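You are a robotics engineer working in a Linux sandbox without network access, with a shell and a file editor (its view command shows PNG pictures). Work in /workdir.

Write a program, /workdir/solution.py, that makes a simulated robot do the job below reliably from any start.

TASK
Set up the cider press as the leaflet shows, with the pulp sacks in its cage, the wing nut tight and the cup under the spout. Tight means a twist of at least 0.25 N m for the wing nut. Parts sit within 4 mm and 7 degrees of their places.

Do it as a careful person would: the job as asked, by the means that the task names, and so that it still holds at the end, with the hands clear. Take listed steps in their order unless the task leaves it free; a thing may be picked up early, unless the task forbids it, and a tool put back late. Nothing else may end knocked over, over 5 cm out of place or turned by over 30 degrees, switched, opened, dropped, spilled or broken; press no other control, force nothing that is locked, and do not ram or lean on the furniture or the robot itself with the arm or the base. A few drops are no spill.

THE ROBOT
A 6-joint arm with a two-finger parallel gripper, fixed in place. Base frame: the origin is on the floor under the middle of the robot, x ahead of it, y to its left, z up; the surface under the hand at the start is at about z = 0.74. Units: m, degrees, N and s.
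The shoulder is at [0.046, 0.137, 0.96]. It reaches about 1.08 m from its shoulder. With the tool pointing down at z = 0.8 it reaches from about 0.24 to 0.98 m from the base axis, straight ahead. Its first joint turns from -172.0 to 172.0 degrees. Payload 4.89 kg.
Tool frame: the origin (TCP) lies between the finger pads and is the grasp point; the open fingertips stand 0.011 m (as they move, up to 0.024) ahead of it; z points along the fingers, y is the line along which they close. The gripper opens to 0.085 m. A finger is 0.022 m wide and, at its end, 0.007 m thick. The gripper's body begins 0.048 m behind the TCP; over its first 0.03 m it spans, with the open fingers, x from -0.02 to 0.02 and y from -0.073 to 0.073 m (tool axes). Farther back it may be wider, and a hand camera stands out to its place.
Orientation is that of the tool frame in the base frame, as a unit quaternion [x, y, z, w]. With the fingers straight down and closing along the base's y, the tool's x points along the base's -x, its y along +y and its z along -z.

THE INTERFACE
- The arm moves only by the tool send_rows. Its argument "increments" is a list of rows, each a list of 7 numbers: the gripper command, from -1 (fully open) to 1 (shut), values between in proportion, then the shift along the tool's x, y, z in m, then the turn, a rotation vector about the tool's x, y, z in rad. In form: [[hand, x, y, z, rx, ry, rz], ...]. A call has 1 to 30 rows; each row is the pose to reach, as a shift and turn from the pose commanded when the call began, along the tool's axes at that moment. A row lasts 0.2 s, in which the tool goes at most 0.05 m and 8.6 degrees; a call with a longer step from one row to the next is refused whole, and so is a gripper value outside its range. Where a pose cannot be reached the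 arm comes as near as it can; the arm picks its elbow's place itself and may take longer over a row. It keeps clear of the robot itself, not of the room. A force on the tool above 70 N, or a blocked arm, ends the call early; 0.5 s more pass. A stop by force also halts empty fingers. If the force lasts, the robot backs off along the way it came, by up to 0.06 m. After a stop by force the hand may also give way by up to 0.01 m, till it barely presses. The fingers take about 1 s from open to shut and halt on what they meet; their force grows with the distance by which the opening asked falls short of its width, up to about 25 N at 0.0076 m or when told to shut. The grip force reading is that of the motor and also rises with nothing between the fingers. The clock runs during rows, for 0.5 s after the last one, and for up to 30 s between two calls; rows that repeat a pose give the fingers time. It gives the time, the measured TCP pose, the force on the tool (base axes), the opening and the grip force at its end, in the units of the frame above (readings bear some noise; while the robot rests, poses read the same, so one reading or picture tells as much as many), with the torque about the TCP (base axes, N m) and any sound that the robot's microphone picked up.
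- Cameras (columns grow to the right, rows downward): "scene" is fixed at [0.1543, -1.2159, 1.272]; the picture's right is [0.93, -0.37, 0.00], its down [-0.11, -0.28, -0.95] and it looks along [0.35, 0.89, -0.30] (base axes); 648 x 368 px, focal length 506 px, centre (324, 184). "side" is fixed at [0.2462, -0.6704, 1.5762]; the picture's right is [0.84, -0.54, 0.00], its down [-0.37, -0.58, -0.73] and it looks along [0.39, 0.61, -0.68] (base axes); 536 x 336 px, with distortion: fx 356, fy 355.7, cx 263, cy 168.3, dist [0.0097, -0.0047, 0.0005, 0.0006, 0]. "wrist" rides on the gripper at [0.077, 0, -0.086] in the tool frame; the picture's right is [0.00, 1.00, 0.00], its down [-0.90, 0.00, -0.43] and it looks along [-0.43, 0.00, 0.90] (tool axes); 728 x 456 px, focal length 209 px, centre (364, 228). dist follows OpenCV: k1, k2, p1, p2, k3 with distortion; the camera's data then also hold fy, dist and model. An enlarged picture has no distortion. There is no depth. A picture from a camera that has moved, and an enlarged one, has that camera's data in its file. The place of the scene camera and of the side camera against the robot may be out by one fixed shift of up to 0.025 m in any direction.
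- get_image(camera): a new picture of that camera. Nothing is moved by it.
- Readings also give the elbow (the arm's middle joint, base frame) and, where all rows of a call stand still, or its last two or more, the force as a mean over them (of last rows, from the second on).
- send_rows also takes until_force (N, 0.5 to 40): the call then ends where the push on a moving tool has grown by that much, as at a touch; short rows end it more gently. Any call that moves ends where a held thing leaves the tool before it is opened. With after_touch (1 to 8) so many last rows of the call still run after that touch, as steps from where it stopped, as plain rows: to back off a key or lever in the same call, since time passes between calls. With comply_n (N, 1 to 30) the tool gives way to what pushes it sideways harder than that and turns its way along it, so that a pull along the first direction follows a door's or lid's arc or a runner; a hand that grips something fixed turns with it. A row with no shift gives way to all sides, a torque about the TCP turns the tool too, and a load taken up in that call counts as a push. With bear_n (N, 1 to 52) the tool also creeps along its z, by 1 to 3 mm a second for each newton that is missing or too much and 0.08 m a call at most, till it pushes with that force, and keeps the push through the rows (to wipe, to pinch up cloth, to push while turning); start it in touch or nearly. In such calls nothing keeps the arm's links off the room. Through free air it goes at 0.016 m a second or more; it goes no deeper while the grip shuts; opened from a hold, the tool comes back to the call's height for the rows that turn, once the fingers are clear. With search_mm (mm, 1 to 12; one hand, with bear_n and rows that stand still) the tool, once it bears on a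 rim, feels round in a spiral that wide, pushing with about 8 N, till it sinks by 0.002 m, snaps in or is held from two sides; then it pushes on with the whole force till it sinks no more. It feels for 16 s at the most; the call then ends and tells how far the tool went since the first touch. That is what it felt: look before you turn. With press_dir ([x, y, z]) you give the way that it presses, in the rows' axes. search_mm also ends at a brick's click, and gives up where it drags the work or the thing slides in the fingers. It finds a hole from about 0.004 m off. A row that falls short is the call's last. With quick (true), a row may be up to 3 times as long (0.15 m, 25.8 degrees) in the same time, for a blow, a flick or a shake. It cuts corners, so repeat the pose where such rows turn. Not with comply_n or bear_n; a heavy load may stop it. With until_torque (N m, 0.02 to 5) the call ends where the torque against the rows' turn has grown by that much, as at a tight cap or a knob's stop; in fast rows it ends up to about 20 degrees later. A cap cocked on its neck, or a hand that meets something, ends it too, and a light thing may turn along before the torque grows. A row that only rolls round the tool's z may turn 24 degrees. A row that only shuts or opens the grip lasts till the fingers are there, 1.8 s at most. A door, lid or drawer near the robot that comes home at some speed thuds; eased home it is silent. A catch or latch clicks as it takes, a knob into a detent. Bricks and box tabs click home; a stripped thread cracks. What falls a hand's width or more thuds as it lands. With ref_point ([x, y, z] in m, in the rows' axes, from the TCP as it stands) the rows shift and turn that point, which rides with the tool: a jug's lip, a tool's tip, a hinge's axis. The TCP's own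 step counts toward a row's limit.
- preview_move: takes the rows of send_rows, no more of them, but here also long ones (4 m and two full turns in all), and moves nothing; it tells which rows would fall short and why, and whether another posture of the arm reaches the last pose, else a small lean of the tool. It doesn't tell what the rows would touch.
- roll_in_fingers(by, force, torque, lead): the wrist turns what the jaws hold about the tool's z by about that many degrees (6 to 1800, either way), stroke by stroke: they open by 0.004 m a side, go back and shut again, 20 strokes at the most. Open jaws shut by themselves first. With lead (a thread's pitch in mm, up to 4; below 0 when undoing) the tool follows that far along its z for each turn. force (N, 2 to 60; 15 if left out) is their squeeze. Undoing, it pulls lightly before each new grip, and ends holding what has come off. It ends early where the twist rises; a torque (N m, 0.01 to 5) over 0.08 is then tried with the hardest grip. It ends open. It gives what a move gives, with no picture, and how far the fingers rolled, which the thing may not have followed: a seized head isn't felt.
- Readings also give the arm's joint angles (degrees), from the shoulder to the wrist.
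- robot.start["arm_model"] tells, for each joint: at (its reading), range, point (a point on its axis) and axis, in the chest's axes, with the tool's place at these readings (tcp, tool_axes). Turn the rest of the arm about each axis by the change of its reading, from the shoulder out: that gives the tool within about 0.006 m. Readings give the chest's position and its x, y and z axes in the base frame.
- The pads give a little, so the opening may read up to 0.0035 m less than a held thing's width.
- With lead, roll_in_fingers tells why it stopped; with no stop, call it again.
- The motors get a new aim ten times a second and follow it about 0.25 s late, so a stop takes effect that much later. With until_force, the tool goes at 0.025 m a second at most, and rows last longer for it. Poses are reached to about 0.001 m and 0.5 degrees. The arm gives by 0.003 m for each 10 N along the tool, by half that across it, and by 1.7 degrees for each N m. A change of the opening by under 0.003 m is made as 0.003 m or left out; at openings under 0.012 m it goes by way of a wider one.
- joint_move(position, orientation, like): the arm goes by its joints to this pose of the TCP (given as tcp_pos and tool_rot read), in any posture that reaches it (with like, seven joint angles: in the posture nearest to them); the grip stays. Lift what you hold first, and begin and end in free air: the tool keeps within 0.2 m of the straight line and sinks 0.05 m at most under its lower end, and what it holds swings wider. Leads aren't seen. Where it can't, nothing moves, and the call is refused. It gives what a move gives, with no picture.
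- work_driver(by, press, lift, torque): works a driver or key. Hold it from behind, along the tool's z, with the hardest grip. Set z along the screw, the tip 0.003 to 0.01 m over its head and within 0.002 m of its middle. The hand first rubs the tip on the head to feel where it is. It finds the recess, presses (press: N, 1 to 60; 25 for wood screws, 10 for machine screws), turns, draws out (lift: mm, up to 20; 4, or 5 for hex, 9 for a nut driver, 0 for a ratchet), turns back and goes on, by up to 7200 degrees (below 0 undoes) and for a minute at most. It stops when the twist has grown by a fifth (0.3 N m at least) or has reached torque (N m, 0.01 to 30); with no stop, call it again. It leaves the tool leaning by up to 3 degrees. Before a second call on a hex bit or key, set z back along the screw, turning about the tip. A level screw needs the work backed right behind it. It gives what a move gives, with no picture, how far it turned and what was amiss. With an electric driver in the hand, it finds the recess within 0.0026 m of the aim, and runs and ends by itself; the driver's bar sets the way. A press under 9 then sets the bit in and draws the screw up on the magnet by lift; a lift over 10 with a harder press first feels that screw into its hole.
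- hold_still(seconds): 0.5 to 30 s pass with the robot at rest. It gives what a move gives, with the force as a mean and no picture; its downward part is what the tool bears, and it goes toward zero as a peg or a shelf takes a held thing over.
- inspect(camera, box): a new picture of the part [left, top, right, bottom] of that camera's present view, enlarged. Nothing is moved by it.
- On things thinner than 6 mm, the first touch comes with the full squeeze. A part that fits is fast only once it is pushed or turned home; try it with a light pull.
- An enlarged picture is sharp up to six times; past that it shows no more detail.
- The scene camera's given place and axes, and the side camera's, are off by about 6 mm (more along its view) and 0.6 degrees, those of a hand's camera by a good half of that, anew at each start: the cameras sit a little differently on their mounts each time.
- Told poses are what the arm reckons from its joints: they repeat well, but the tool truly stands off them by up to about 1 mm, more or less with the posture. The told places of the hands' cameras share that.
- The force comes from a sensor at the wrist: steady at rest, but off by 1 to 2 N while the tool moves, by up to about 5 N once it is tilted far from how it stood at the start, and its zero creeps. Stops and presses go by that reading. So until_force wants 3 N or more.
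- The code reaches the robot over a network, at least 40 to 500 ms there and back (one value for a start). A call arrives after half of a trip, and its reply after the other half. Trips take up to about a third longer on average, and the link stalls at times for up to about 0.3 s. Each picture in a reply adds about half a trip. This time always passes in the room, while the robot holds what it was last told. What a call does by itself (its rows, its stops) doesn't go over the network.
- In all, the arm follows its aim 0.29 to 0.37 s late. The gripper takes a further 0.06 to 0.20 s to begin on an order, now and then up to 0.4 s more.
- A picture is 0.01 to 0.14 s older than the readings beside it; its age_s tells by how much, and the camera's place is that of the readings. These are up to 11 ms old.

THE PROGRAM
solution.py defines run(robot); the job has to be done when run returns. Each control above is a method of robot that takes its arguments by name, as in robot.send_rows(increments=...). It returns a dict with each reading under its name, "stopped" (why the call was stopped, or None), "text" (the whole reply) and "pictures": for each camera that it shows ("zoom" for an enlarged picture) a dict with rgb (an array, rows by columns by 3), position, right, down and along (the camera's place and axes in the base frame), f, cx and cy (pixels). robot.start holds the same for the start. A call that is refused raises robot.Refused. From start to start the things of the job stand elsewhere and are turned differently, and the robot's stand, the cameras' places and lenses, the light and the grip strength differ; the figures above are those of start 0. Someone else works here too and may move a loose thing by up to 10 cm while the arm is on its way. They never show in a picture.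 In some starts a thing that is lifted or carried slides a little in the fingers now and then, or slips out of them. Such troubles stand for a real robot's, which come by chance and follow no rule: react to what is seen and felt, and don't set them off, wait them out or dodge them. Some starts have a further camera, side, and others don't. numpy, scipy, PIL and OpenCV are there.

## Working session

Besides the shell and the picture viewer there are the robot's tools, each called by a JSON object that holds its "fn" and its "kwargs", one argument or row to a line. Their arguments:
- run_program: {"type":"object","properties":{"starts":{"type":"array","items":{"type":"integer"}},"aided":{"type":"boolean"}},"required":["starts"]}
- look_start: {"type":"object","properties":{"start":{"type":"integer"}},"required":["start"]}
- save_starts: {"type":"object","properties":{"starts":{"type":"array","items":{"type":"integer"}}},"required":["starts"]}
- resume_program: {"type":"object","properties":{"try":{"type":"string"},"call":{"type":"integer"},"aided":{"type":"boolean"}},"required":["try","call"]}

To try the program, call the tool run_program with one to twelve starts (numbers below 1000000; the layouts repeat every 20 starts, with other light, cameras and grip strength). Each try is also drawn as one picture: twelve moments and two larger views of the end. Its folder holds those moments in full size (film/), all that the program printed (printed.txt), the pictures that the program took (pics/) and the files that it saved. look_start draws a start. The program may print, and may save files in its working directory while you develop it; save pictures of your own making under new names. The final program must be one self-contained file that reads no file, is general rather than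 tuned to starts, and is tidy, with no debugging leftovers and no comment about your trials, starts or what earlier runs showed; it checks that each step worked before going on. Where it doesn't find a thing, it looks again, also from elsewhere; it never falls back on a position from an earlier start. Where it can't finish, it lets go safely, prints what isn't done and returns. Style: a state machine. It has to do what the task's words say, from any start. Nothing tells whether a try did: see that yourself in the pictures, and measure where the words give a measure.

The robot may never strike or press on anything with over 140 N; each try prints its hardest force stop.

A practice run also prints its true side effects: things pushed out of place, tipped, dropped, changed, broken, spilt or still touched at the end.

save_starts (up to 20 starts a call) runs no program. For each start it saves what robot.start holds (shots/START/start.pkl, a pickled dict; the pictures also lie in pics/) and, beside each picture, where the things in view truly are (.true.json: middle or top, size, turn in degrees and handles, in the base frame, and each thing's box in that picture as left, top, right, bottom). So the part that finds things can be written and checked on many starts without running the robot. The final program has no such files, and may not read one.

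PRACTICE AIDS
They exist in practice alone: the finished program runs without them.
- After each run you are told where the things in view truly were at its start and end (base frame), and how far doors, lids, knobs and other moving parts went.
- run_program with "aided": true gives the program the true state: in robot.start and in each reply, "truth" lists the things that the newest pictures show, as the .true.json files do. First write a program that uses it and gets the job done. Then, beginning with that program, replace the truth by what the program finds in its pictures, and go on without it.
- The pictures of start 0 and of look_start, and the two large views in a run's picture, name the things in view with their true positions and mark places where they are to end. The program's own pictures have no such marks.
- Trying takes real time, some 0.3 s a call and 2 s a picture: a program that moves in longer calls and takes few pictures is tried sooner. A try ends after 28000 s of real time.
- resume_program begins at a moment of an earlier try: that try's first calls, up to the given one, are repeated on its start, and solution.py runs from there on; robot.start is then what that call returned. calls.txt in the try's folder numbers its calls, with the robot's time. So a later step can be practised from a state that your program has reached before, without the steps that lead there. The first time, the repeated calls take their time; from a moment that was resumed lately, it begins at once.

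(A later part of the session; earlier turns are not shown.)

View /workdir/runs/022_start43/film.png

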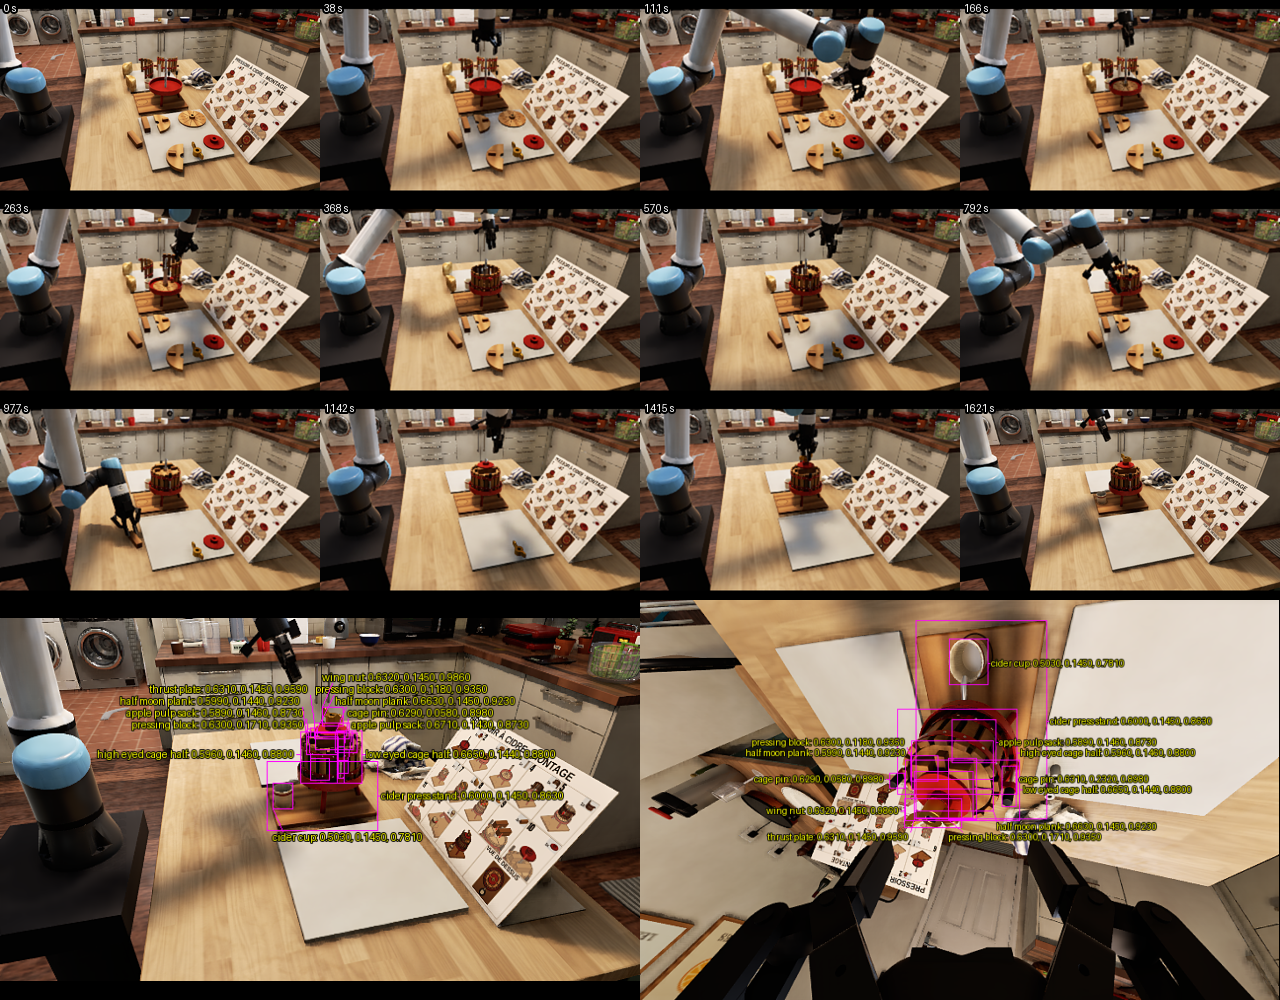

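```bash
cd /workdir && ls src dev runs && wc -l src/*.py && cat src/z_main.py
```

```text
dev:
aided.py
common.py
log.py
nut.py
sackdrag.py
sackdrop.py
settle.py
stop1.py
survey.py

runs:
002_start4
003_start4
004_start4
005_start3
006_start0
006_start1
006_start15
006_start5
007_start22
007_start23
007_start26
007_start28
007_start30
007_start31
007_start7
007_start9
008_start32
008_start33
008_start34
008_start36
008_start37
008_start38
008_start39
009_start1
009_start7
010_start7
011_start1
011_start15
012_start15
012_start7
013_start1
014_start1
015_start1
016_start40
016_start42
017_start40
017_start42
018_start40
019_start41
019_start43
020_start41
020_start43
021_start41
022_start43
022_start45

src:
a_head.py
b_solid.py
c_hand.py
c_models.py
d_vision.py
e_arm.py
f_world.py
g_find.py
g_plan.py
h_steps.py
z_main.py
   87 src/a_head.py
  123 src/b_solid.py
   34 src/c_hand.py
   97 src/c_models.py
  191 src/d_vision.py
  165 src/e_arm.py
  107 src/f_world.py
  180 src/g_find.py
  176 src/g_plan.py
  145 src/h_steps.py
  556 src/z_main.py
 1861 total


# ---------------------------------------------------------------------------------------------------------------
# The job
# ---------------------------------------------------------------------------------------------------------------

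FAINT, CLEAR = 0.14, 0.18
TIGHT = 0.42
MOST_TROUBLES, MOST_CORRECTIONS, MOST_STROKES = 8, 4, 24


class Trouble(Exception):
    """Something that keeps a state from going on."""


def surroundings(thing, margin=25 * MM):
    return np.vstack([thing.corners + offset for offset in margin * np.vstack([np.eye(3), -np.eye(3)])])


class Job:
    """A state machine: each state is a method that returns the next one."""

    def __init__(self, robot):
        self.robot, self.arm = robot, Arm(robot)
        self.steps = leaflet()
        self.world = self.planner = None
        self.step = self.steps[0]
        self.errand = self.part = self.grasp = self.origin = self.goal = self.load = None
        self.views, self.banned = [], []
        self.strokes = 0
        self.nut_tight = False

    def run(self):
        state = self.find_stand
        while state:
            state = self.attempt(state)

    def attempt(self, state):
        try:
            return state()
        except (Trouble, self.robot.Refused) as trouble:
            print(f'{self.step.name}: {trouble}')
            self.step.troubles += 1
            if state == self.give_up:
                return self.report
            if self.step.troubles >= MOST_TROUBLES:
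                return self.give_up
            return self.find_stand if state == self.find_stand else self.recover

    # Moving

    def feel(self, path, **options):
        """Moves, and tells whether a touch ended the move."""
        stopped = self.arm.follow(path, **options)
        if self.load and (self.arm.opening < self.grasp.width / 2 or 'left the tool' in (stopped or '')):
            place = self.arm.tool @ inverse(self.grasp.tool)
            below = self.origin, self.errand.landing(self.world, self.goal), shift(z=self.world.table - place[2, 3]) @ place
            self.part.place = next(spot for spot in below if np.hypot(*(spot - place)[:2, 3]) < 0.03)
            self.load = None
            raise Trouble('the part has slipped out of the fingers')
        if not stopped and 'bear_n' not in options and gap_between(self.arm.tool, path[-1])[0] > 8 * MM:
            raise Trouble('a pose is out of reach')
        return bool(stopped)

    def follow(self, path, **options):
        if self.feel(path, **options):
            raise Trouble('the hand has met something')

    def go(self, tool):
        """Goes up, across and down to a pose; the way down among the things is felt. Tells whether there is a way."""
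        legs = self.planner.route(self.arm.aim, tool, self.arm.opening, self.load)
        if legs is None or not self.arm.reaches(sum(legs, [])):
            return False
        clear = self.planner.raised(tool, self.arm.opening, self.planner.safe_height(tool), self.load)
        for leg, options in ((legs[0], {}), (legs[1], {}), ([clear], {}), ([tool], {'until_force': 6})):
            if max(np.divide(gap_between(self.arm.tool, leg[-1]), (2 * MM, 1))) > 1:
                self.follow(leg, **options)
        return True

    def rise(self):
        """Feels straight up till it is clear of the things. If something holds it back, it returns and tells so."""
        start = self.arm.aim
        top = self.planner.raised(start, self.arm.opening, self.planner.safe_height(start), self.load)
        if top[2, 3] > start[2, 3] + MM and self.feel(straight(start, top, 5 * MM), until_force=12):
            self.feel(straight(self.arm.aim, start, 3 * MM), until_force=12)
            return False
        return True

    def lower(self, tool):
        """Feels straight down to a pose, slowly at first and at last, and tells how far above it the tool stops."""
        start, height = self.arm.aim, self.arm.aim[2, 3] - tool[2, 3]
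        path = []
        while height > 0:
            gentle = height < 24 * MM or len(path) < 14
            height = max(0.0, height - (1.2 if gentle else 5) * MM)
            path.append(shift(z=height) @ tool)
        self.feel(path or [start], until_force=4)
        return self.arm.tool[2, 3] - tool[2, 3]

    def ease_in(self, tool):
        """Lowers the part to its goal, and where it catches on an edge, feels round for the way on."""
        errand, centre, lowest = self.errand, np.zeros(3), np.inf
        ring = list(arc(1.3 * MM, 0, 0, 300, 6)) + list(arc(2.6 * MM, 0, 20, 340, 9))
        offsets = [centre]
        while offsets:
            offset = centre + offsets.pop(0)
            target = shift(*offset - errand.overrun * Z) @ tool
            self.feel([shift(z=self.arm.aim[2, 3] - target[2, 3]) @ target], until_force=8)
            height = self.lower(target) - errand.overrun
            if height < errand.slack:
                return
            if height < lowest - 3 * MM:
                centre, lowest, offsets = offset, height, list(ring)
            elif height < 10 * MM and len(offsets) < len(ring) - 4 and errand.overrun:
                return
            self.feel([shift(z=2.5 * MM) @ self.arm.aim])
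        raise Trouble('the part catches on its way down')

    def let_go(self):
        """Opens the fingers a little, after lowering what they hold onto whatever is below it."""
        arm = self.arm
        if self.load:
            self.lower(shift(z=self.world.table - arm.aim[2, 3]) @ arm.aim)
            self.part.place, self.load = arm.tool @ inverse(self.grasp.tool), None
        if arm.asked_opening == 0:
            arm.set_opening(min(arm.opening + 6 * MM, WIDEST))

    # Looking

    def look(self, points, distance, lean, bearing, yaw=0):
        """A picture of the points from the best free viewpoint of this kind, or None."""
        for tool in viewpoints((points.min(0) + points.max(0)) / 2, distance, lean, bearing, yaw):
            if self.planner.free(tool, self.arm.opening, None, 30 * MM) and self.go(tool):
                return self.arm.picture(points)
        return None

    def looks(self, points, distance, angles, count):
        """Pictures from the first so many of the viewpoints that can be reached."""
        views = list(itertools.islice(filter(None, (self.look(points, distance, *kind) for kind in angles)), count))
        if len(views) < 2:
            raise Trouble('there is no free viewpoint')
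        return views

    def look_closely(self, things):
        thing = things[0]
        side = (1 if self.arm.tool[1, 3] < thing.middle[1] else -1) * (-1) ** thing.tries
        angles = [(24, 65 * side), (24, -65 * side), (30, 0), (15, 120 * side), (15, -120 * side), (0, 0)]
        return self.looks(np.vstack([surroundings(each) for each in things]), 0.27, angles, 2 + (thing.tries > 0))

    def look_over(self, patch):
        swing = 25 * wrapped(self.step.troubles, 3)
        angles = [(18, 80 + swing, -90), (25, swing, -90), (18, swing - 80, -90), (10, 180, -90), (20, 45), (20, -45)]
        return self.looks(patch + 0.02 * Z, 0.9 * np.ptp(patch, axis=0).max(), angles, 3)

    def confirm(self, thing, views, least=CLEAR, **options):
        """Fits a thing anew where it is thought to be, and tells whether it is there."""
        place, score = recognition(views, thing.kind, thing.place, self.world.bodies(thing), **options)
        if score >= least:
            thing.place = place
        return score >= least

    def settle(self, thing, step):
        """Measures a part that stands at its seat more finely, with its height and its tilt taken as known."""
        height = step.seats(self.world)[0][2, 3]
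        level = shift(*thing.middle[:2], height) @ resting(thing.kind, turn(Z, yaw_of(thing.place)))
        place, score = recognition(self.views, thing.kind, level, self.world.bodies(thing), reaches=(4, 2, 1),
                                   prior=stiffness((5, 5, 0.2), (0.1, 0.1, 5)))
        if score >= FAINT:
            thing.place = place

    def renew(self, sweeps):
        """Forgets the loose parts that are no longer where they were, and looks for all that are missing."""
        world = self.world
        for sweep, thing in itertools.product(sweeps, world.loose()):
            if thing in world.things and sweep.covers(thing.middle) and not self.confirm(thing, sweep.views, FAINT):
                world.things.remove(thing)
        for kind in SYMMETRY:
            kinds = ('holder', 'pin') if kind == 'housed pin' else (kind,)
            wanted = max(1, sum(step.kind == kinds[-1] for step in self.steps))
            while max(len(world.of_kind(each)) for each in kinds) < wanted:
                score, place = best_match(kind, sweeps, world)
                if score < FAINT:
                    break
                world.things += [Thing(each, place) for each in kinds]

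    def holds(self):
        """Two fits of the part in the fingers, each a grasp and a score: close to the grasp known, and anywhere."""
        part = self.part
        part.place = self.arm.tool @ inverse(self.grasp.tool)
        view = self.arm.picture(surroundings(part, 10 * MM))
        expected, axes = view.tool @ inverse(self.grasp.tool), view.tool[:3, :3]
        fits = (recognition([view], part.kind, expected, (), reaches=reaches, prior=stiffness(shifts, turns, axes))
                for reaches, shifts, turns in (((3, 2, 1), (0.8, 0.5, 0.8), (2, 1.5, 3)),
                                               ((10, 6, 3, 2, 1), (8, 0.7, 8), (2, 10, 4))))
        return [(Grasp(inverse(place) @ view.tool, self.grasp.width), score) for place, score in fits]

    def measure_hold(self):
        """Finds how the part sits in the fingers, and tells whether it could be made out.

        That it has slid is believed only where a second picture, with another background, shows the same.
        """
        (grasp, score), (slid, better) = self.holds()
        if better > 1.3 * score or score < FAINT:
            self.follow([shift(z=0.025) @ self.arm.aim], until_force=8)
            (close, again), (slid_too, better_too) = self.holds()
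            if better + better_too > 1.3 * (score + again) and gap_between(slid.tool, slid_too.tool)[0] < 2.5 * MM:
                grasp, score = slid_too, max(better, better_too)
            elif again > score:
                grasp, score = close, again
        if score >= FAINT:
            self.grasp, self.load = grasp, (self.part, grasp)
        return score >= FAINT

    def stand_in_place(self):
        stand = self.world.stand
        view, others = self.arm.picture(surroundings(stand, 0)), self.world.bodies(stand)
        (_, support), (place, better) = (fit([view], stand.shape, stand.place, others, reaches=(reach, 3, 1.5),
                                             prior=stiffness((doubt, doubt, 0.3), (0.1, 0.1, doubt)))
                                         for reach, doubt in ((3, 0.3), (8, 8)))
        return support > 0.1 and (better < 1.3 * support or gap_between(place, stand.place)[0] < 3 * MM)

    # States: finding things

    def find_stand(self):
        """Finds the stand, and with it the camera's true seat on the hand."""
        arm, table = self.arm, 0.74
        self.world, arm.mount = None, CAMERA_MOUNT
        self.follow([shift(z=max(0.0, 1.2 - arm.tool[2, 3])) @ arm.tool])
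        for x, y in np.roll([(0.68, 0.07), (0.62, -0.15), (0.62, 0.3)], -self.step.troubles, axis=0):
            self.follow(arm.kinematics.between(arm.tool, shift(x, y, 1.22) @ TOOL_DOWN))
            stand = spot_stand([arm.picture()], box((0.4, 1), (y - 0.45, y + 0.45), (table,)), table)
            if stand is not None:
                break
        else:
            raise Trouble('the stand is not to be seen')
        self.planner = Planner(World(stand), arm.kinematics)
        points = apply(stand, box((-0.17, 0.11), (-0.11, 0.11), (0, 0.25)))
        views = self.looks(points, 0.35, ((35, 80, 90), (38, 0, 0), (30, -70, -90), (20, 40, 0), (20, -40, 0)), 3)
        trusts = [0.05] * len(views)
        stand, arm.mount, _ = calibrate(views, trusts, SHAPES['stand'], stand)
        for roll in (-135, -45, 45, 135):
            if self.go(arm.kinematics.rolled(apply(stand, (0, 0, SPINDLE_TIP + 0.04)), -Z, roll)):
                views.append(arm.picture(points))
                trusts.append(0.4)
        stand, arm.mount, support = calibrate(views, trusts, SHAPES['stand'], stand)
        if support < 0.15:
            raise Trouble('the stand does not match its model')
        self.world = World(stand)
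        self.planner = Planner(self.world, arm.kinematics)
        return self.survey

    def survey(self):
        """Looks over the mats on both sides of the stand."""
        world, sweeps = self.world, []
        for side, behind in ((-1, 'leaflet'), (1, 'cloth')):
            middle = world.stand.place @ shift(-0.02, 0.29 * side)
            patch = apply(middle, box((-0.33, 0.23), (-0.22, 0.22), (0,)))
            sweeps.append(Sweep(self.look_over(patch), patch, world.table))
            if not world.of_kind(behind):
                mat, _ = fit(sweeps[-1].views, SHAPES['mat'], middle, reaches=(25, 12, 5, 2),
                             prior=stiffness((30, 30, 0.01), (0.05, 0.05, 5)))
                world.things += [Thing('mat', mat), Thing(behind, mat)]
        self.renew(sweeps)
        return self.next_step

    def search(self):
        """Looks for a part round the place where it was last known, and then on the whole table."""
        if self.part in self.world.things:
            self.world.things.remove(self.part)
        known = len(self.world.loose())
        patch = box((-0.2, 0.2), (-0.18, 0.18), (0,)) + np.r_[self.part.middle[:2], self.world.table]
        self.renew([Sweep(self.look_over(patch), patch, self.world.table)])
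        self.step.troubles += 1
        return self.next_step if len(self.world.loose()) > known else self.survey

    def next_step(self):
        done = {thing.step for thing in self.world.things}
        if self.world.of_kind('nut') and not self.world.loose('nut') and not self.nut_tight:
            return self.tighten
        waiting = [step for step in self.steps if step not in done]
        if not waiting:
            return self.withdraw
        self.step = self.errand = waiting[0]
        parts = self.world.loose(self.step.kind)
        if self.step.troubles >= MOST_TROUBLES:
            return self.give_up
        if not parts:
            self.step.troubles += 1
            return self.survey
        self.part = min(parts, key=lambda part: (self.step.miss(self.world, part) > 25, part.tries,
                                                 round(tilt_of(part.place) / 45)))
        return self.locate

    def locate(self):
        """Looks closely at the part, which is gone, or still to be moved, or down at its seat."""
        part, step, world = self.part, self.step, self.world
        self.arm.asked_opening, self.banned = WIDEST, []
        expected_down = self.errand is step and step.is_down(world, part)
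        self.views = self.look_closely([part] + self.twins() * int(expected_down))
        if not self.confirm(part, self.views, FAINT if expected_down else CLEAR, reaches=(8, 4, 2, 1)):
            part.tries += 1
            return self.locate if expected_down and part.tries < 3 else self.search
        return self.check if self.errand is step and step.is_down(world, part) else self.plan

    def twins(self):
        """The other one of a pair of sacks, planks or blocks, if it has its seat."""
        return [thing for thing in self.world.of_kind(self.part.kind) if thing.step and thing.kind != 'pin']

    def check(self):
        """Accepts a part that sits well in its seat. One that does not is set right, and so is its twin."""
        part, step, world = self.part, self.step, self.world

        def wants_correction(thing, its_step):
            self.settle(thing, its_step)
            return its_step.miss(world, thing) > 0.6 + 0.1 * thing.tries and thing.tries < MOST_CORRECTIONS

        if wants_correction(part, step):
            part.tries += 1
            if part.kind == 'sack':
                return self.nudge
            if self.planner.transfer(part, step):
                return self.plan
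        for twin in self.twins():
            twin.tries += 1
            if wants_correction(twin, twin.step):
                twin.step = None
        part.step = step
        return self.next_step

    # States: moving a part

    def plan(self):
        """Chooses a grasp. A part that none can seat is set down afresh, or a neighbour makes room for it."""
        part, world = self.part, self.world
        choice = self.planner.transfer(part, self.errand, self.banned)
        if choice is None and self.errand is self.step:
            self.errand = Parking(world, part)
            choice = self.planner.transfer(part, self.errand, self.banned)
        if choice:
            self.grasp, self.goal = choice
            return self.take
        part.tries += 1
        if part.kind == 'sleeve' and tilt_of(part.place) > 45:
            part.place = twisted(part.place, np.r_[0, 0, 0, 0, 0, np.pi], part.middle)
        if part.tries > 1:
            for other in sorted(world.loose(), key=lambda other: np.linalg.norm(other.middle - part.middle))[1:4]:
                if self.planner.transfer(other, errand := Parking(world, other)):
                    self.part, self.errand = other, errand
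                    self.step.troubles += 1
                    return self.locate
        raise Trouble('there is no free grasp')

    def take(self):
        arm, part = self.arm, self.part
        arm.asked_opening = self.grasp.opening(SPARE_TO_TAKE)
        tool = part.place @ self.grasp.tool
        if not self.go(shift(z=part.corners[:, 2].max() + 0.05 - tool[2, 3]) @ tool):
            self.banned.append(self.grasp)
            return self.plan
        view, before = arm.picture(surroundings(part)), part.place
        still_there = self.confirm(part, [view], FAINT, prior=stiffness((5, 5, 0.7), (1, 1, 5), before[:3, :3]))
        if not still_there or np.linalg.norm(part.middle - apply(before, part.shape.middle)) > 4 * MM:
            raise Trouble('the part has been moved')
        part.place = before
        is_down = self.errand is self.step and self.step.is_down(self.world, part)
        if not is_down:
            self.confirm(part, self.views + [view], FAINT, reaches=(3, 1.5))
        tool = part.place @ self.grasp.tool
        self.follow([shift(z=arm.aim[2, 3] - 0.015 - tool[2, 3]) @ tool])
        self.follow(straight(arm.aim, tool, 3 * MM), until_force=5)
        arm.set_opening(0)
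        if abs(arm.opening - self.grasp.width) > 6 * MM:
            raise Trouble('the fingers have not closed on the part')
        self.load, self.origin = (part, self.grasp), part.place
        if is_down:
            self.goal = min(self.step.seats(self.world), key=lambda seat: gap_between(seat, part.place)[1])
            return self.slide
        if not self.rise() or not self.measure_hold():
            self.let_go()
            raise Trouble('the part does not come up as it should')
        return self.carry

    def entry(self):
        """The tool's pose over the goal where the part is still well clear of everything."""
        place = shift(*self.errand.aside * self.world.stand.place[:3, 0]) @ self.goal
        height = 0.2
        while height > 0.025 and self.world.clearance(self.part.shape, shift(z=height - 0.004) @ place,
                                                      [self.part]) > 10 * MM:
            height -= 0.004
        return shift(z=height) @ place @ self.grasp.tool

    def choose_goal(self):
        """Takes the goal nearest to the one planned that is still free for the part as it is held now."""
        goals = self.errand.goals(self.planner, self.grasp)
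        for goal in sorted(goals, key=lambda goal: np.dot(gap_between(goal, self.goal), (1000, 1))):
            tool = goal @ self.grasp.tool
            if self.planner.stop_cost(tool, self.part, self.grasp, self.errand.spare, least=0.1 * MM) < np.inf:
                self.goal = goal
                return
        raise Trouble('the hand has no room to set the part down')

    def carry(self):
        self.choose_goal()
        if not self.go(self.entry()):
            raise Trouble('there is no free way')
        if not self.measure_hold() and self.errand is self.step:
            raise Trouble('the part sits oddly in the fingers')
        if self.errand is self.step and not self.stand_in_place():
            raise Trouble('the stand has been moved')
        return self.set_down

    def set_down(self):
        self.choose_goal()
        self.follow([self.entry()], until_force=6)
        self.ease_in(shift(*self.errand.aside * self.world.stand.place[:3, 0]) @ self.goal @ self.grasp.tool)
        return self.slide if self.errand.aside else self.release

    def slide(self):
        """Moves a part that stands close to its goal onto it, barely lifted."""
        tool, lifted = self.goal @ self.grasp.tool, shift(z=1.5 * MM) @ self.arm.aim
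        over = shift(z=lifted[2, 3] - tool[2, 3]) @ tool
        self.feel([lifted], until_force=8)
        self.feel(straight(lifted, over, 1.5 * MM, 1), until_force=4)
        self.lower(shift(z=-4 * MM) @ self.arm.aim)
        return self.release

    def release(self):
        arm, errand = self.arm, self.errand
        self.part.place, self.load = errand.landing(self.world, self.goal), None
        arm.set_opening(self.grasp.opening(errand.spare))
        self.follow(errand.retreat(arm.aim), until_force=8)
        return self.locate if errand is self.step else self.next_step

    def nudge(self):
        """Drags a sack to its seat with the fingertips pressed on its top. The sack and the arm give before it slides."""
        arm, sack, seat = self.arm, self.part, self.step.seats(self.world)[0]
        offset, yaw = self.step.error(self.world, sack)
        arm.asked_opening = 34 * MM
        touch = shift(42 * MM, 0, sack.shape.bounds[1, 2] + fingertip_reach(arm.asked_opening))
        tools = [sack.place @ touch @ turn(Z, flip) @ TOOL_DOWN for flip in (0, 180)]
        tool = min(tools, key=self.planner.reach_cost)
        if not self.go(shift(z=0.035) @ tool):
            raise Trouble('there is no free way')
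        if self.lower(shift(z=-5 * MM) @ tool) > 10 * MM:
            raise Trouble('the hand has met something')
        arm.send([arm.aim] * 8, bear_n=9)
        drag = -offset[:2] - np.clip(offset[:2] / (1.5 * MM), -1, 1) * (3.5 * MM, 2 * MM)
        end = twisted(arm.aim, np.r_[seat[:3, :2] @ drag, 0, 0, -np.radians(yaw)], arm.aim[:3, 3])
        self.feel(straight(arm.aim, end, 0.7 * MM, 0.7), bear_n=9)
        self.follow([shift(z=height) @ arm.aim for height in (4 * MM, 0.035)])
        return self.locate

    # States: the nut

    def tighten(self):
        """One stroke: takes the nut's hub between its wings and turns it as far as the wrist goes, or till it bears."""
        arm, kinematics, nut = self.arm, self.arm.kinematics, self.world.of_kind('nut')[0]
        self.strokes += 1
        if self.strokes > MOST_STROKES:
            return self.give_up
        grip = shift(z=5 * MM + fingertip_reach(31.6 * MM)) @ turn(Z, 90) @ TOOL_DOWN

        def start():
            level = shift(*nut.place[:3, 3]) @ turn(Z, yaw_of(nut.place)) @ grip
            return kinematics.rolled(level[:3, 3], -Z, wrapped(kinematics.roll(level) + 65, 180) - 65)

        arm.asked_opening, hover = 46 * MM, shift(z=36 * MM) @ start()
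        if gap_between(arm.aim, hover)[0] < 10 * MM:
            self.follow(kinematics.between(arm.aim, hover))
        elif not self.go(hover):
            raise Trouble('there is no free way')
        view = arm.picture(surroundings(nut, 10 * MM))
        place, score = max((recognition([view], 'nut', nut.place @ turn(Z, lag), self.world.bodies(nut),
                                        prior=stiffness((0.3, 0.3, 0.7), (0.3, 0.3, 10))) for lag in (0, 15, 30, -15)),
                           key=lambda match: match[1])
        if score < FAINT:
            raise Trouble('the nut is not as it was left')
        nut.place = place
        tool = start()
        self.follow(kinematics.between(arm.aim, shift(z=34 * MM) @ tool))
        self.follow(straight(arm.aim, tool, 4 * MM), until_force=5)
        idle = arm.torque[2]
        arm.set_opening(0)
        if abs(arm.opening - 31 * MM) > 5 * MM:
            raise Trouble('the fingers have not closed on the nut')
        tool, room = shift(*(arm.tool - tool)[:2, 3]) @ tool, 160 - kinematics.roll(tool)
        path = [shift(z=-NUT_PITCH * angle / 360) @ tool @ turn(Z, angle) for angle in np.arange(5, room, 5)]
        if self.feel(path, until_torque=0.12, until_force=12):
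            self.nut_tight = self.draw_up(idle)
        turned = kinematics.roll(arm.tool) - kinematics.roll(tool)
        nut.place = (shift(*arm.tool[:2, 3], nut.place[2, 3] - NUT_PITCH * turned / 360)
                     @ turn(Z, yaw_of(nut.place) - turned))
        arm.set_opening(46 * MM)
        self.follow([shift(z=36 * MM) @ arm.aim])
        return self.next_step

    def draw_up(self, idle):
        """Turns on in small steps, and tells whether the twist has come to what is wanted."""
        arm, twists = self.arm, [0.0]
        while arm.kinematics.roll(arm.aim) < 168 and len(twists) < 45 and np.linalg.norm(arm.force) < 15:
            self.feel([arm.aim @ turn(Z, 3 if twists[-1] < TIGHT else 0)] * 4)
            twists.append(arm.torque[2] - idle)
            if np.mean(twists[-3:]) >= TIGHT:
                return True
        return False

    # States: trouble, and the end

    def recover(self):
        """Backs out upward. A part still held is put aside; then the stand is looked at again."""
        if self.load and self.rise():
            self.errand, self.goal = Parking(self.world, self.part), self.origin
            return self.carry
        self.let_go()
        return self.recheck_stand if self.rise() else self.report

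    def recheck_stand(self):
        stand = self.world.stand
        self.arm.asked_opening = WIDEST
        views = self.looks(surroundings(stand, 0), 0.35, ((30, 70), (30, -70), (35, 0), (10, 0)), 2)
        level = stiffness((10, 10, 0.3), (0.05, 0.05, 10))
        place, support = fit(views, stand.shape, stand.place, self.world.bodies(stand), prior=level)
        if support < 0.15:
            place = spot_stand(views, box((-0.15, 0.15), (-0.15, 0.15), (0,)) + stand.middle, self.world.table)
            if place is None:
                raise Trouble('the stand is not to be seen')
            place, _ = fit(views, stand.shape, place, prior=level)
        if max(np.divide(gap_between(place, stand.place), (2 * MM, 1))) > 1:
            self.world.move_stand(place)
        return self.next_step

    def withdraw(self):
        self.arm.asked_opening = WIDEST
        self.follow([self.planner.raised(self.arm.aim, WIDEST, self.world.table + 0.3)])
        return self.report

    def give_up(self):
        """Sets down whatever is held and lifts the hand clear."""
        if self.world:
            self.let_go()
            self.rise()
        return self.report

    def report(self):
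        seated = {thing.step: thing for thing in self.world.things} if self.world else {}
        undone = [f'the {step.name} is not in place' for step in self.steps
                  if step not in seated or step.kind != 'nut' and step.miss(self.world, seated[step]) > 1]
        if not self.nut_tight:
            undone.append('the wing nut is not tight')
        elif self.world.of_kind('nut')[0].place[2, 3] > self.world.table + NUT_SEAT + 4 * MM:
            undone.append('the wing nut binds above its seat')
        print('Not done: ' + '; '.join(undone) if undone else 'The press is set up.')


def run(robot):
    Job(robot).run()
```

```bash
cd /workdir && grep '^>>' runs/022_start45/log.txt | cut -c1-220 | tail -70
```

```text
>>! drain disc: the part has slipped out of the fingers
>>! drain disc: the part does not come up as it should
>> drain disc: miss 0.20 TRUE [-0.5 -1.   0.1] yaw -1 tilt 0 t256
>> spindle sleeve: miss 0.08 TRUE [-0.5  0.   0. ] yaw 0 tilt 0 t314
>> low-eyed cage half: miss 0.24 TRUE [0.6 0.  0. ] yaw 0 tilt 0 t382
>> high-eyed cage half: miss 0.36 TRUE [-0.5 -0.   0. ] yaw 0 tilt 0 t450
>> left cage pin: miss 0.21 TRUE [1.5 1.2 0.3] yaw 0 tilt 0 t506
>> right cage pin: miss 0.21 TRUE [ 0.5 -0.2  0.3] yaw 0 tilt 0 t563
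>>! far pulp sack: the part has been moved
>>! far pulp sack: there is no free grasp
>>! far pulp sack: the part has slipped out of the fingers
>>! Not done: the far pulp sack is not in place; the near pulp sack is not in place; the far plank is not in place; the near plank is not in place; the left block is not in place; the right block is not in place; the thr
```

```bash
cd /workdir && cat src/g_plan.py src/h_steps.py
```

```text
# ---------------------------------------------------------------------------------------------------------------
# Choosing grasps and ways
# ---------------------------------------------------------------------------------------------------------------

def round_pinches(width, floor, cost=0.0):
    return [((0, 0, floor), yaw, width, cost) for yaw in range(0, 180, 15)]


def slat_pinches():
    return [(apply(turn(Z, angle), (69.8, 0, 76)), angle, 7.6, (angle / 35) ** 2) for angle in range(-80, 81, 20)]


# Where each part may be pinched, in its own frame: the fingertips' lowest point, the yaw of the line along which
# they close, the width there and a cost.
PINCHES = {
    'disc': round_pinches(27.6, 9.5),
    'sleeve': round_pinches(21.8, 66),
    'low half': slat_pinches(),
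    'high half': slat_pinches(),
    'pin': round_pinches(13.4, 73),
    'sack': [((37.6, y, 48), 0, 43.8, (abs(y) - 19) / 2) for y in (-24, -19, 19, 24)],
    'plank': [((42.2, 0, 16), 90, 13.6, 0)],
    'block': [((x, 0, 17.5), 90, 25.6, 0) for x in (-20, 20)],
    'plate': round_pinches(31.2, 8.5),
    'nut': [((0, 0, 5), 0, 31.6, 0)],
    'cup': round_pinches(50.5, 26),
}
# The same for parts that have fallen over, in the frame of each of their fallen attitudes.
FALLEN_PINCHES = {
    'sack': [[((-35, y, 24), 0, 70, 0) for y in (-28, 28)], [((35, y, -40), 0, 70, 0) for y in (-28, 28)]],
    'sleeve': [[((72, 0, -7.5), 90, 21.8, 0)]],
    'pin': [[((80, 0, -1), 90, 13.4, 0)]],
    'cup': [[((34, 0, -8), 90, 49.5, 0)]],
}
SPARE_TO_TAKE = 14 * MM
STEEPEST = 75


class Grasp:
    """The tool's pose in a part's frame, and the part's width between the pads."""

    def __init__(self, tool, width, cost=0.0):
        self.tool, self.width, self.cost = tool, width, cost

    def opening(self, spare):
        return min(self.width + spare, WIDEST)


@functools.cache
def grasps_of(kind):
    """Each pinch with the hand leaning by various angles, as far as the part itself leaves room."""
    grasps = []
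    for attitude, pinches in zip([pose()] + FALLEN.get(kind, []), [PINCHES[kind]] + FALLEN_PINCHES.get(kind, [])):
        for (floor, yaw, width, cost), lean, flip in itertools.product(pinches, range(-80, 81, 10), (90, -90)):
            rise = 6 * np.cos(np.radians(lean)) + 11 * abs(np.sin(np.radians(lean)))
            tool = (inverse(attitude) @ shift(*(np.add(floor, (0, 0, rise)) * MM)) @ turn(Z, yaw + flip)
                    @ turn(Y, lean) @ TOOL_DOWN @ shift(z=6 * MM - fingertip_reach(width * MM)))
            points = apply(inverse(tool), SHAPES[kind].cloud)
            if all(hand_shape(opening).distance(points).min() > 0.8 * MM
                   for opening in ((width + 4) * MM, min(width * MM + SPARE_TO_TAKE, WIDEST))):
                grasps.append(Grasp(tool, width * MM, cost))
    return grasps


def lean_of(tool):
    return angle_between(tool[:3, 2], -Z)


class Planner:
    """Judges poses of the hand against the world, and finds free ways between them."""

    OVER_PARTS = 0.135

    def __init__(self, world, kinematics):
        self.world, self.kinematics = world, kinematics

    def raised(self, tool, opening, height, load=None):
        """The pose straight above in which neither the hand nor its load, a (thing, grasp), is lower than a height."""
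        lowest = apply(tool, hand_shape(opening).corners)[:, 2].min()
        if load:
            lowest = min(lowest, apply(tool @ inverse(load[1].tool), load[0].shape.corners)[:, 2].min())
        return shift(z=max(0.0, height - lowest)) @ tool

    def safe_height(self, tool):
        """How high the hand and its load have to rise from here before they go across."""
        near_stand = np.hypot(*(tool[:2, 3] - self.world.stand.place[:2, 3])) < 0.11
        return self.world.table + (SPINDLE_TIP + 20 * MM if near_stand else self.OVER_PARTS)

    def reach_cost(self, tool):
        """What a pose costs the arm; without end where it is out of reach or a link comes near something."""
        angles = self.kinematics.solve(tool)
        if angles is None or self.world.arm_clearance(self.kinematics.spheres(tool, angles)) < 10 * MM:
            return np.inf
        return (20 / angles[2]) ** 4 + (angles[5] / 170) ** 6

    def stop_cost(self, tool, thing, grasp, spare, limit=np.inf, least=1.0 * MM):
        """What it costs to take or leave a part here, coming and going straight from above."""
        cost = (lean_of(tool) / 35) ** 2
        hand = hand_shape(grasp.opening(spare))
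        if cost >= limit or lean_of(tool) > STEEPEST or (cost := cost + self.reach_cost(tool)) >= limit:
            return np.inf
        room = min(self.world.clearance(hand_shape(grasp.opening(gap)), tool, [thing])
                   for gap in np.linspace(0, spare, 2 + int(spare / 0.02)))
        if room < least or (cost := cost + 12 * MM / room) >= limit or self.world.overhung(hand, tool, [thing]):
            return np.inf
        return cost + self.reach_cost(self.raised(tool, grasp.width, self.safe_height(tool), (thing, grasp)))

    def best_goal(self, thing, grasp, goals, spare, start, limit, known):
        """The cheapest of the goals for a part that is held with this grasp, and its cost."""
        best, roll = None, self.kinematics.roll(start)
        for goal in goals:
            tool = goal @ grasp.tool
            key = (tool.round(4) + 0.0).tobytes()
            if key not in known:
                known[key] = self.stop_cost(tool, thing, grasp, spare)
            cost = known[key] + abs(self.kinematics.roll(tool) - roll) / 400
            if cost < limit:
                best, limit = goal, cost
        return best, limit

    def transfer(self, thing, errand, banned=()):
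        """The cheapest grasp that is free both where the part lies and at a goal of the errand, with that goal."""
        picks = []
        for grasp in grasps_of(thing.kind):
            tool = thing.place @ grasp.tool
            if grasp not in banned and abs(tool[2, 1]) < 0.45 and lean_of(tool) < STEEPEST:
                goals = errand.goals(self, grasp)
                least_lean = min((lean_of(goal @ grasp.tool) for goal in goals), default=180)
                if least_lean < STEEPEST:
                    picks.append((grasp.cost + (lean_of(tool) / 35) ** 2 + (least_lean / 35) ** 2, grasp, tool, goals))
        best, limit, first_bound, known = None, np.inf, 0, {}
        for bound, grasp, tool, goals in sorted(picks, key=lambda pick: pick[0]):
            if bound + 1.2 >= limit or best and bound > first_bound + 1.5:
                break
            cost = grasp.cost + self.stop_cost(tool, thing, grasp, SPARE_TO_TAKE, limit - grasp.cost - 0.6, 2 * MM)
            if cost < limit:
                goal, rest = self.best_goal(thing, grasp, goals, errand.spare, tool, limit - cost, known)
                if goal is not None:
                    first_bound = first_bound if best else bound
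                    best, limit = (grasp, goal), cost + rest
        return best

    def free(self, tool, opening, load, margin=12 * MM):
        ignored = [load[0]] if load else []
        return (self.reach_cost(tool) < np.inf
                and self.world.clearance(hand_shape(opening), tool, ignored, margin) >= margin
                and (not load or self.world.clearance(load[0].shape, tool @ inverse(load[1].tool), ignored, margin)
                     >= margin))

    def crossings(self, start, end, load):
        """Ways across: with a load kept as level as it is, else by the shortest swing of the wrist."""
        if load:
            yaw = yaw_of(end @ inverse(start))
            for angle in (yaw, yaw - np.copysign(360, yaw)):
                upright = pose(end[:3, 3], (turn(Z, -angle) @ end)[:3, :3])
                count = int(max(gap_between(start, upright)[0] / 0.04, (abs(angle) + gap_between(start, upright)[1]) / 7))
                twist = twist_between(start, upright)
                path = [twisted(start, share * twist, start[:3, 3]) for share in np.linspace(0, 1, count + 2)[1:]]
                path = [twisted(tool, np.r_[0, 0, 0, 0, 0, np.radians(angle) * (index + 1) / len(path)], tool[:3, 3])
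                        for index, tool in enumerate(path)]
                if np.all(abs(np.diff([self.kinematics.roll(tool) for tool in [start] + path])) < 90):
                    yield path
        yield self.kinematics.between(start, end)

    def route(self, start, end, opening, load=None):
        """A free way that goes up, across and down, or None."""
        for extra_start, extra_end in sorted(itertools.product((0, 0.05, 0.1, 0.16), repeat=2), key=sum):
            first = self.raised(start, opening, self.safe_height(start) + extra_start, load)
            last = self.raised(end, opening, self.safe_height(end) + extra_end, load)
            if self.reach_cost(first) + self.reach_cost(last) < np.inf:
                for path in self.crossings(first, last, load):
                    if all(self.free(tool, opening, load) for tool in path):
                        return [straight(start, first), path, straight(last, end)]
        return None


# ---------------------------------------------------------------------------------------------------------------
# Errands: the leaflet's steps, and putting a part aside
# ---------------------------------------------------------------------------------------------------------------

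class Errand:
    """Where a part is to be let go, and how.

    aside: how far from the goal, along the stand's x, it comes down before it is moved in.
    overrun: how far past the goal the hand may feel for it. slack: how far short of the goal a touch may come.
    spare: by how much the fingers open.
    """

    aside, overrun, slack, spare = 0.0, 4 * MM, 3.5 * MM, 6 * MM

    def goals(self, planner, grasp):
        raise NotImplementedError

    def landing(self, world, goal):
        """Where the part should be once it is let go."""
        return goal

    def retreat(self, tool):
        return [shift(z=0.03) @ tool]


class Step(Errand):
    """A part and its seat in the stand's frame. It sits equally well in so many turns about its own axis."""

    def __init__(self, name, kind, position, yaw=0, turns=1, aside=0):
        self.name, self.kind, self.turns, self.aside = name, kind, turns, aside * MM
        self.seat = shift(*np.multiply(position, MM)) @ turn(Z, yaw)
        self.troubles = 0

    def seats(self, world):
        return [world.stand.place @ self.seat @ turn(Z, 360 * index / self.turns) for index in range(self.turns)]

    def goals(self, planner, grasp):
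        return self.seats(planner.world)

    def error(self, world, part):
        """How far the part's middle is shifted from its seat, in the seat's axes, and how far the part is turned."""
        place = inverse(self.seats(world)[0]) @ part.place
        yaw = 0 if self.kind in ROUND else wrapped(yaw_of(place), 360 / self.turns)
        return apply(place, part.shape.middle) - part.shape.middle, yaw

    def miss(self, world, part):
        """How far a part is from the seat, as a share of what is allowed."""
        offset, yaw = self.error(world, part)
        return max(np.linalg.norm(offset) / (4 * MM), np.hypot(yaw, tilt_of(part.place)) / 7)

    def is_down(self, world, part):
        """Whether the part stands on what is to bear it, at its seat or close by."""
        offset, yaw = self.error(world, part)
        return np.hypot(*offset[:2]) < 15 * MM and abs(offset[2]) < 3.5 * MM and abs(yaw) < 25 and tilt_of(part.place) < 6


class PinStep(Step):
    """A pin goes where the cage's upper eye really is."""

    slack = 9 * MM

    def seats(self, world):
        seats = super().seats(world)
        eyes = apply(world.of_kind('high half')[0].place, np.array([(0, -86.8, 90), (0, 86.8, 90)]) * MM)
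        offset = min(eyes - seats[0][:3, 3], key=np.linalg.norm)
        return [shift(*offset[:2]) @ seat for seat in seats]


class SackStep(Step):
    """The fingers do not fit into the cage beside a sack, so it is let go with them just over the rim.

    The spindle leaves only an off-centre pinch. The sack's far end sinks as the grip fades, so that end starts high
    and the fingers open wide.
    """

    overrun, slack, spare = 0.0, 2 * MM, 30 * MM

    def goals(self, planner, grasp):
        side, middle = np.sign(grasp.tool[1, 3]), SHAPES['sack'].middle
        goal = (self.seats(planner.world)[0] @ shift(0.5 * MM, -side * MM) @ shift(*middle) @ turn(X, -10 * side)
                @ shift(*-middle))
        lowest = apply(goal @ grasp.tool, hand_shape(grasp.width).corners)[:, 2].min()
        return [shift(z=planner.world.table + CAGE_TOP + 2.5 * MM - lowest) @ goal]

    def landing(self, world, goal):
        return self.seats(world)[0]


class Parking(Errand):
    """Sets a part upright on a free spot, a pin into a holder. A sack may be let go tilted, to fall on its base."""

    FLATTEST_HAND = 66
    slack = 15 * MM

    def __init__(self, world, part):
        self.kind, self.spots = part.kind, world.free_spots(part)[:4]
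        if part.kind == 'pin':
            others = [pin.middle for pin in world.of_kind('pin') if pin is not part]
            self.spots = [holder.place[:3, 3] for holder in world.of_kind('holder')
                          if all(np.linalg.norm(holder.middle - other) > 0.04 for other in others)]

    def goals(self, planner, grasp):
        direction = grasp.tool[:3, 2]
        tilt = max(0.0, lean_of(grasp.tool) - self.FLATTEST_HAND)
        if tilt > SAFE_TILTS.get(self.kind, 3):
            return []
        rest = resting(self.kind, turn(np.cross(Z, direction), tilt))
        goals = [shift(*spot) @ turn(Z, yaw) @ rest for spot in self.spots for yaw in range(0, 360, 30)]
        return [goal for goal in goals if tilt == 0 or planner.reach_cost(self.retreat(goal @ grasp.tool)[0]) < np.inf]

    def landing(self, world, goal):
        shape = SHAPES[self.kind]
        return (shift(*apply(goal, shape.middle)[:2], apply(goal, shape.corners)[:, 2].min())
                @ resting(self.kind, turn(Z, yaw_of(goal))))

    def retreat(self, tool):
        if abs(tool[2, 1]) < 0.5:
            return super().retreat(tool)
        drawn_out = shift(*-0.06 * unit(tool[:3, 2] * (1, 1, 0))) @ tool
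        return [drawn_out, shift(z=0.03) @ drawn_out]


ROUND = ('sleeve', 'pin', 'plate', 'nut', 'cup')
SAFE_TILTS = {'sack': 28}
NUT_SEAT, NUT_PITCH = 230 * MM, 2 * MM


def leaflet():
    return [Step('drain disc', 'disc', (0, 0, 90), turns=12),
            Step('spindle sleeve', 'sleeve', (0, 0, 114), turns=12),
            Step('low-eyed cage half', 'low half', (0, 0, 90), aside=3),
            Step('high-eyed cage half', 'high half', (0, 0, 90), 180, aside=-2),
            PinStep('left cage pin', 'pin', (0, 86.8, 112), turns=12),
            PinStep('right cage pin', 'pin', (0, -86.8, 112), turns=12),
            SackStep('far pulp sack', 'sack', (0, 0, 98)),
            SackStep('near pulp sack', 'sack', (0, 0, 98), 180),
            Step('far plank', 'plank', (0, 0, 168)),
            Step('near plank', 'plank', (0, 0, 168), 180),
            Step('left block', 'block', (0, 26.4, 182), turns=2),
            Step('right block', 'block', (0, -26.4, 182), turns=2),
            Step('thrust plate', 'plate', (0, 0, 208), turns=12),
            Step('wing nut', 'nut', (0, 0, 240), turns=12),
            Step('cup', 'cup', (-129.4, 0, 17), turns=12, aside=-25)]
```

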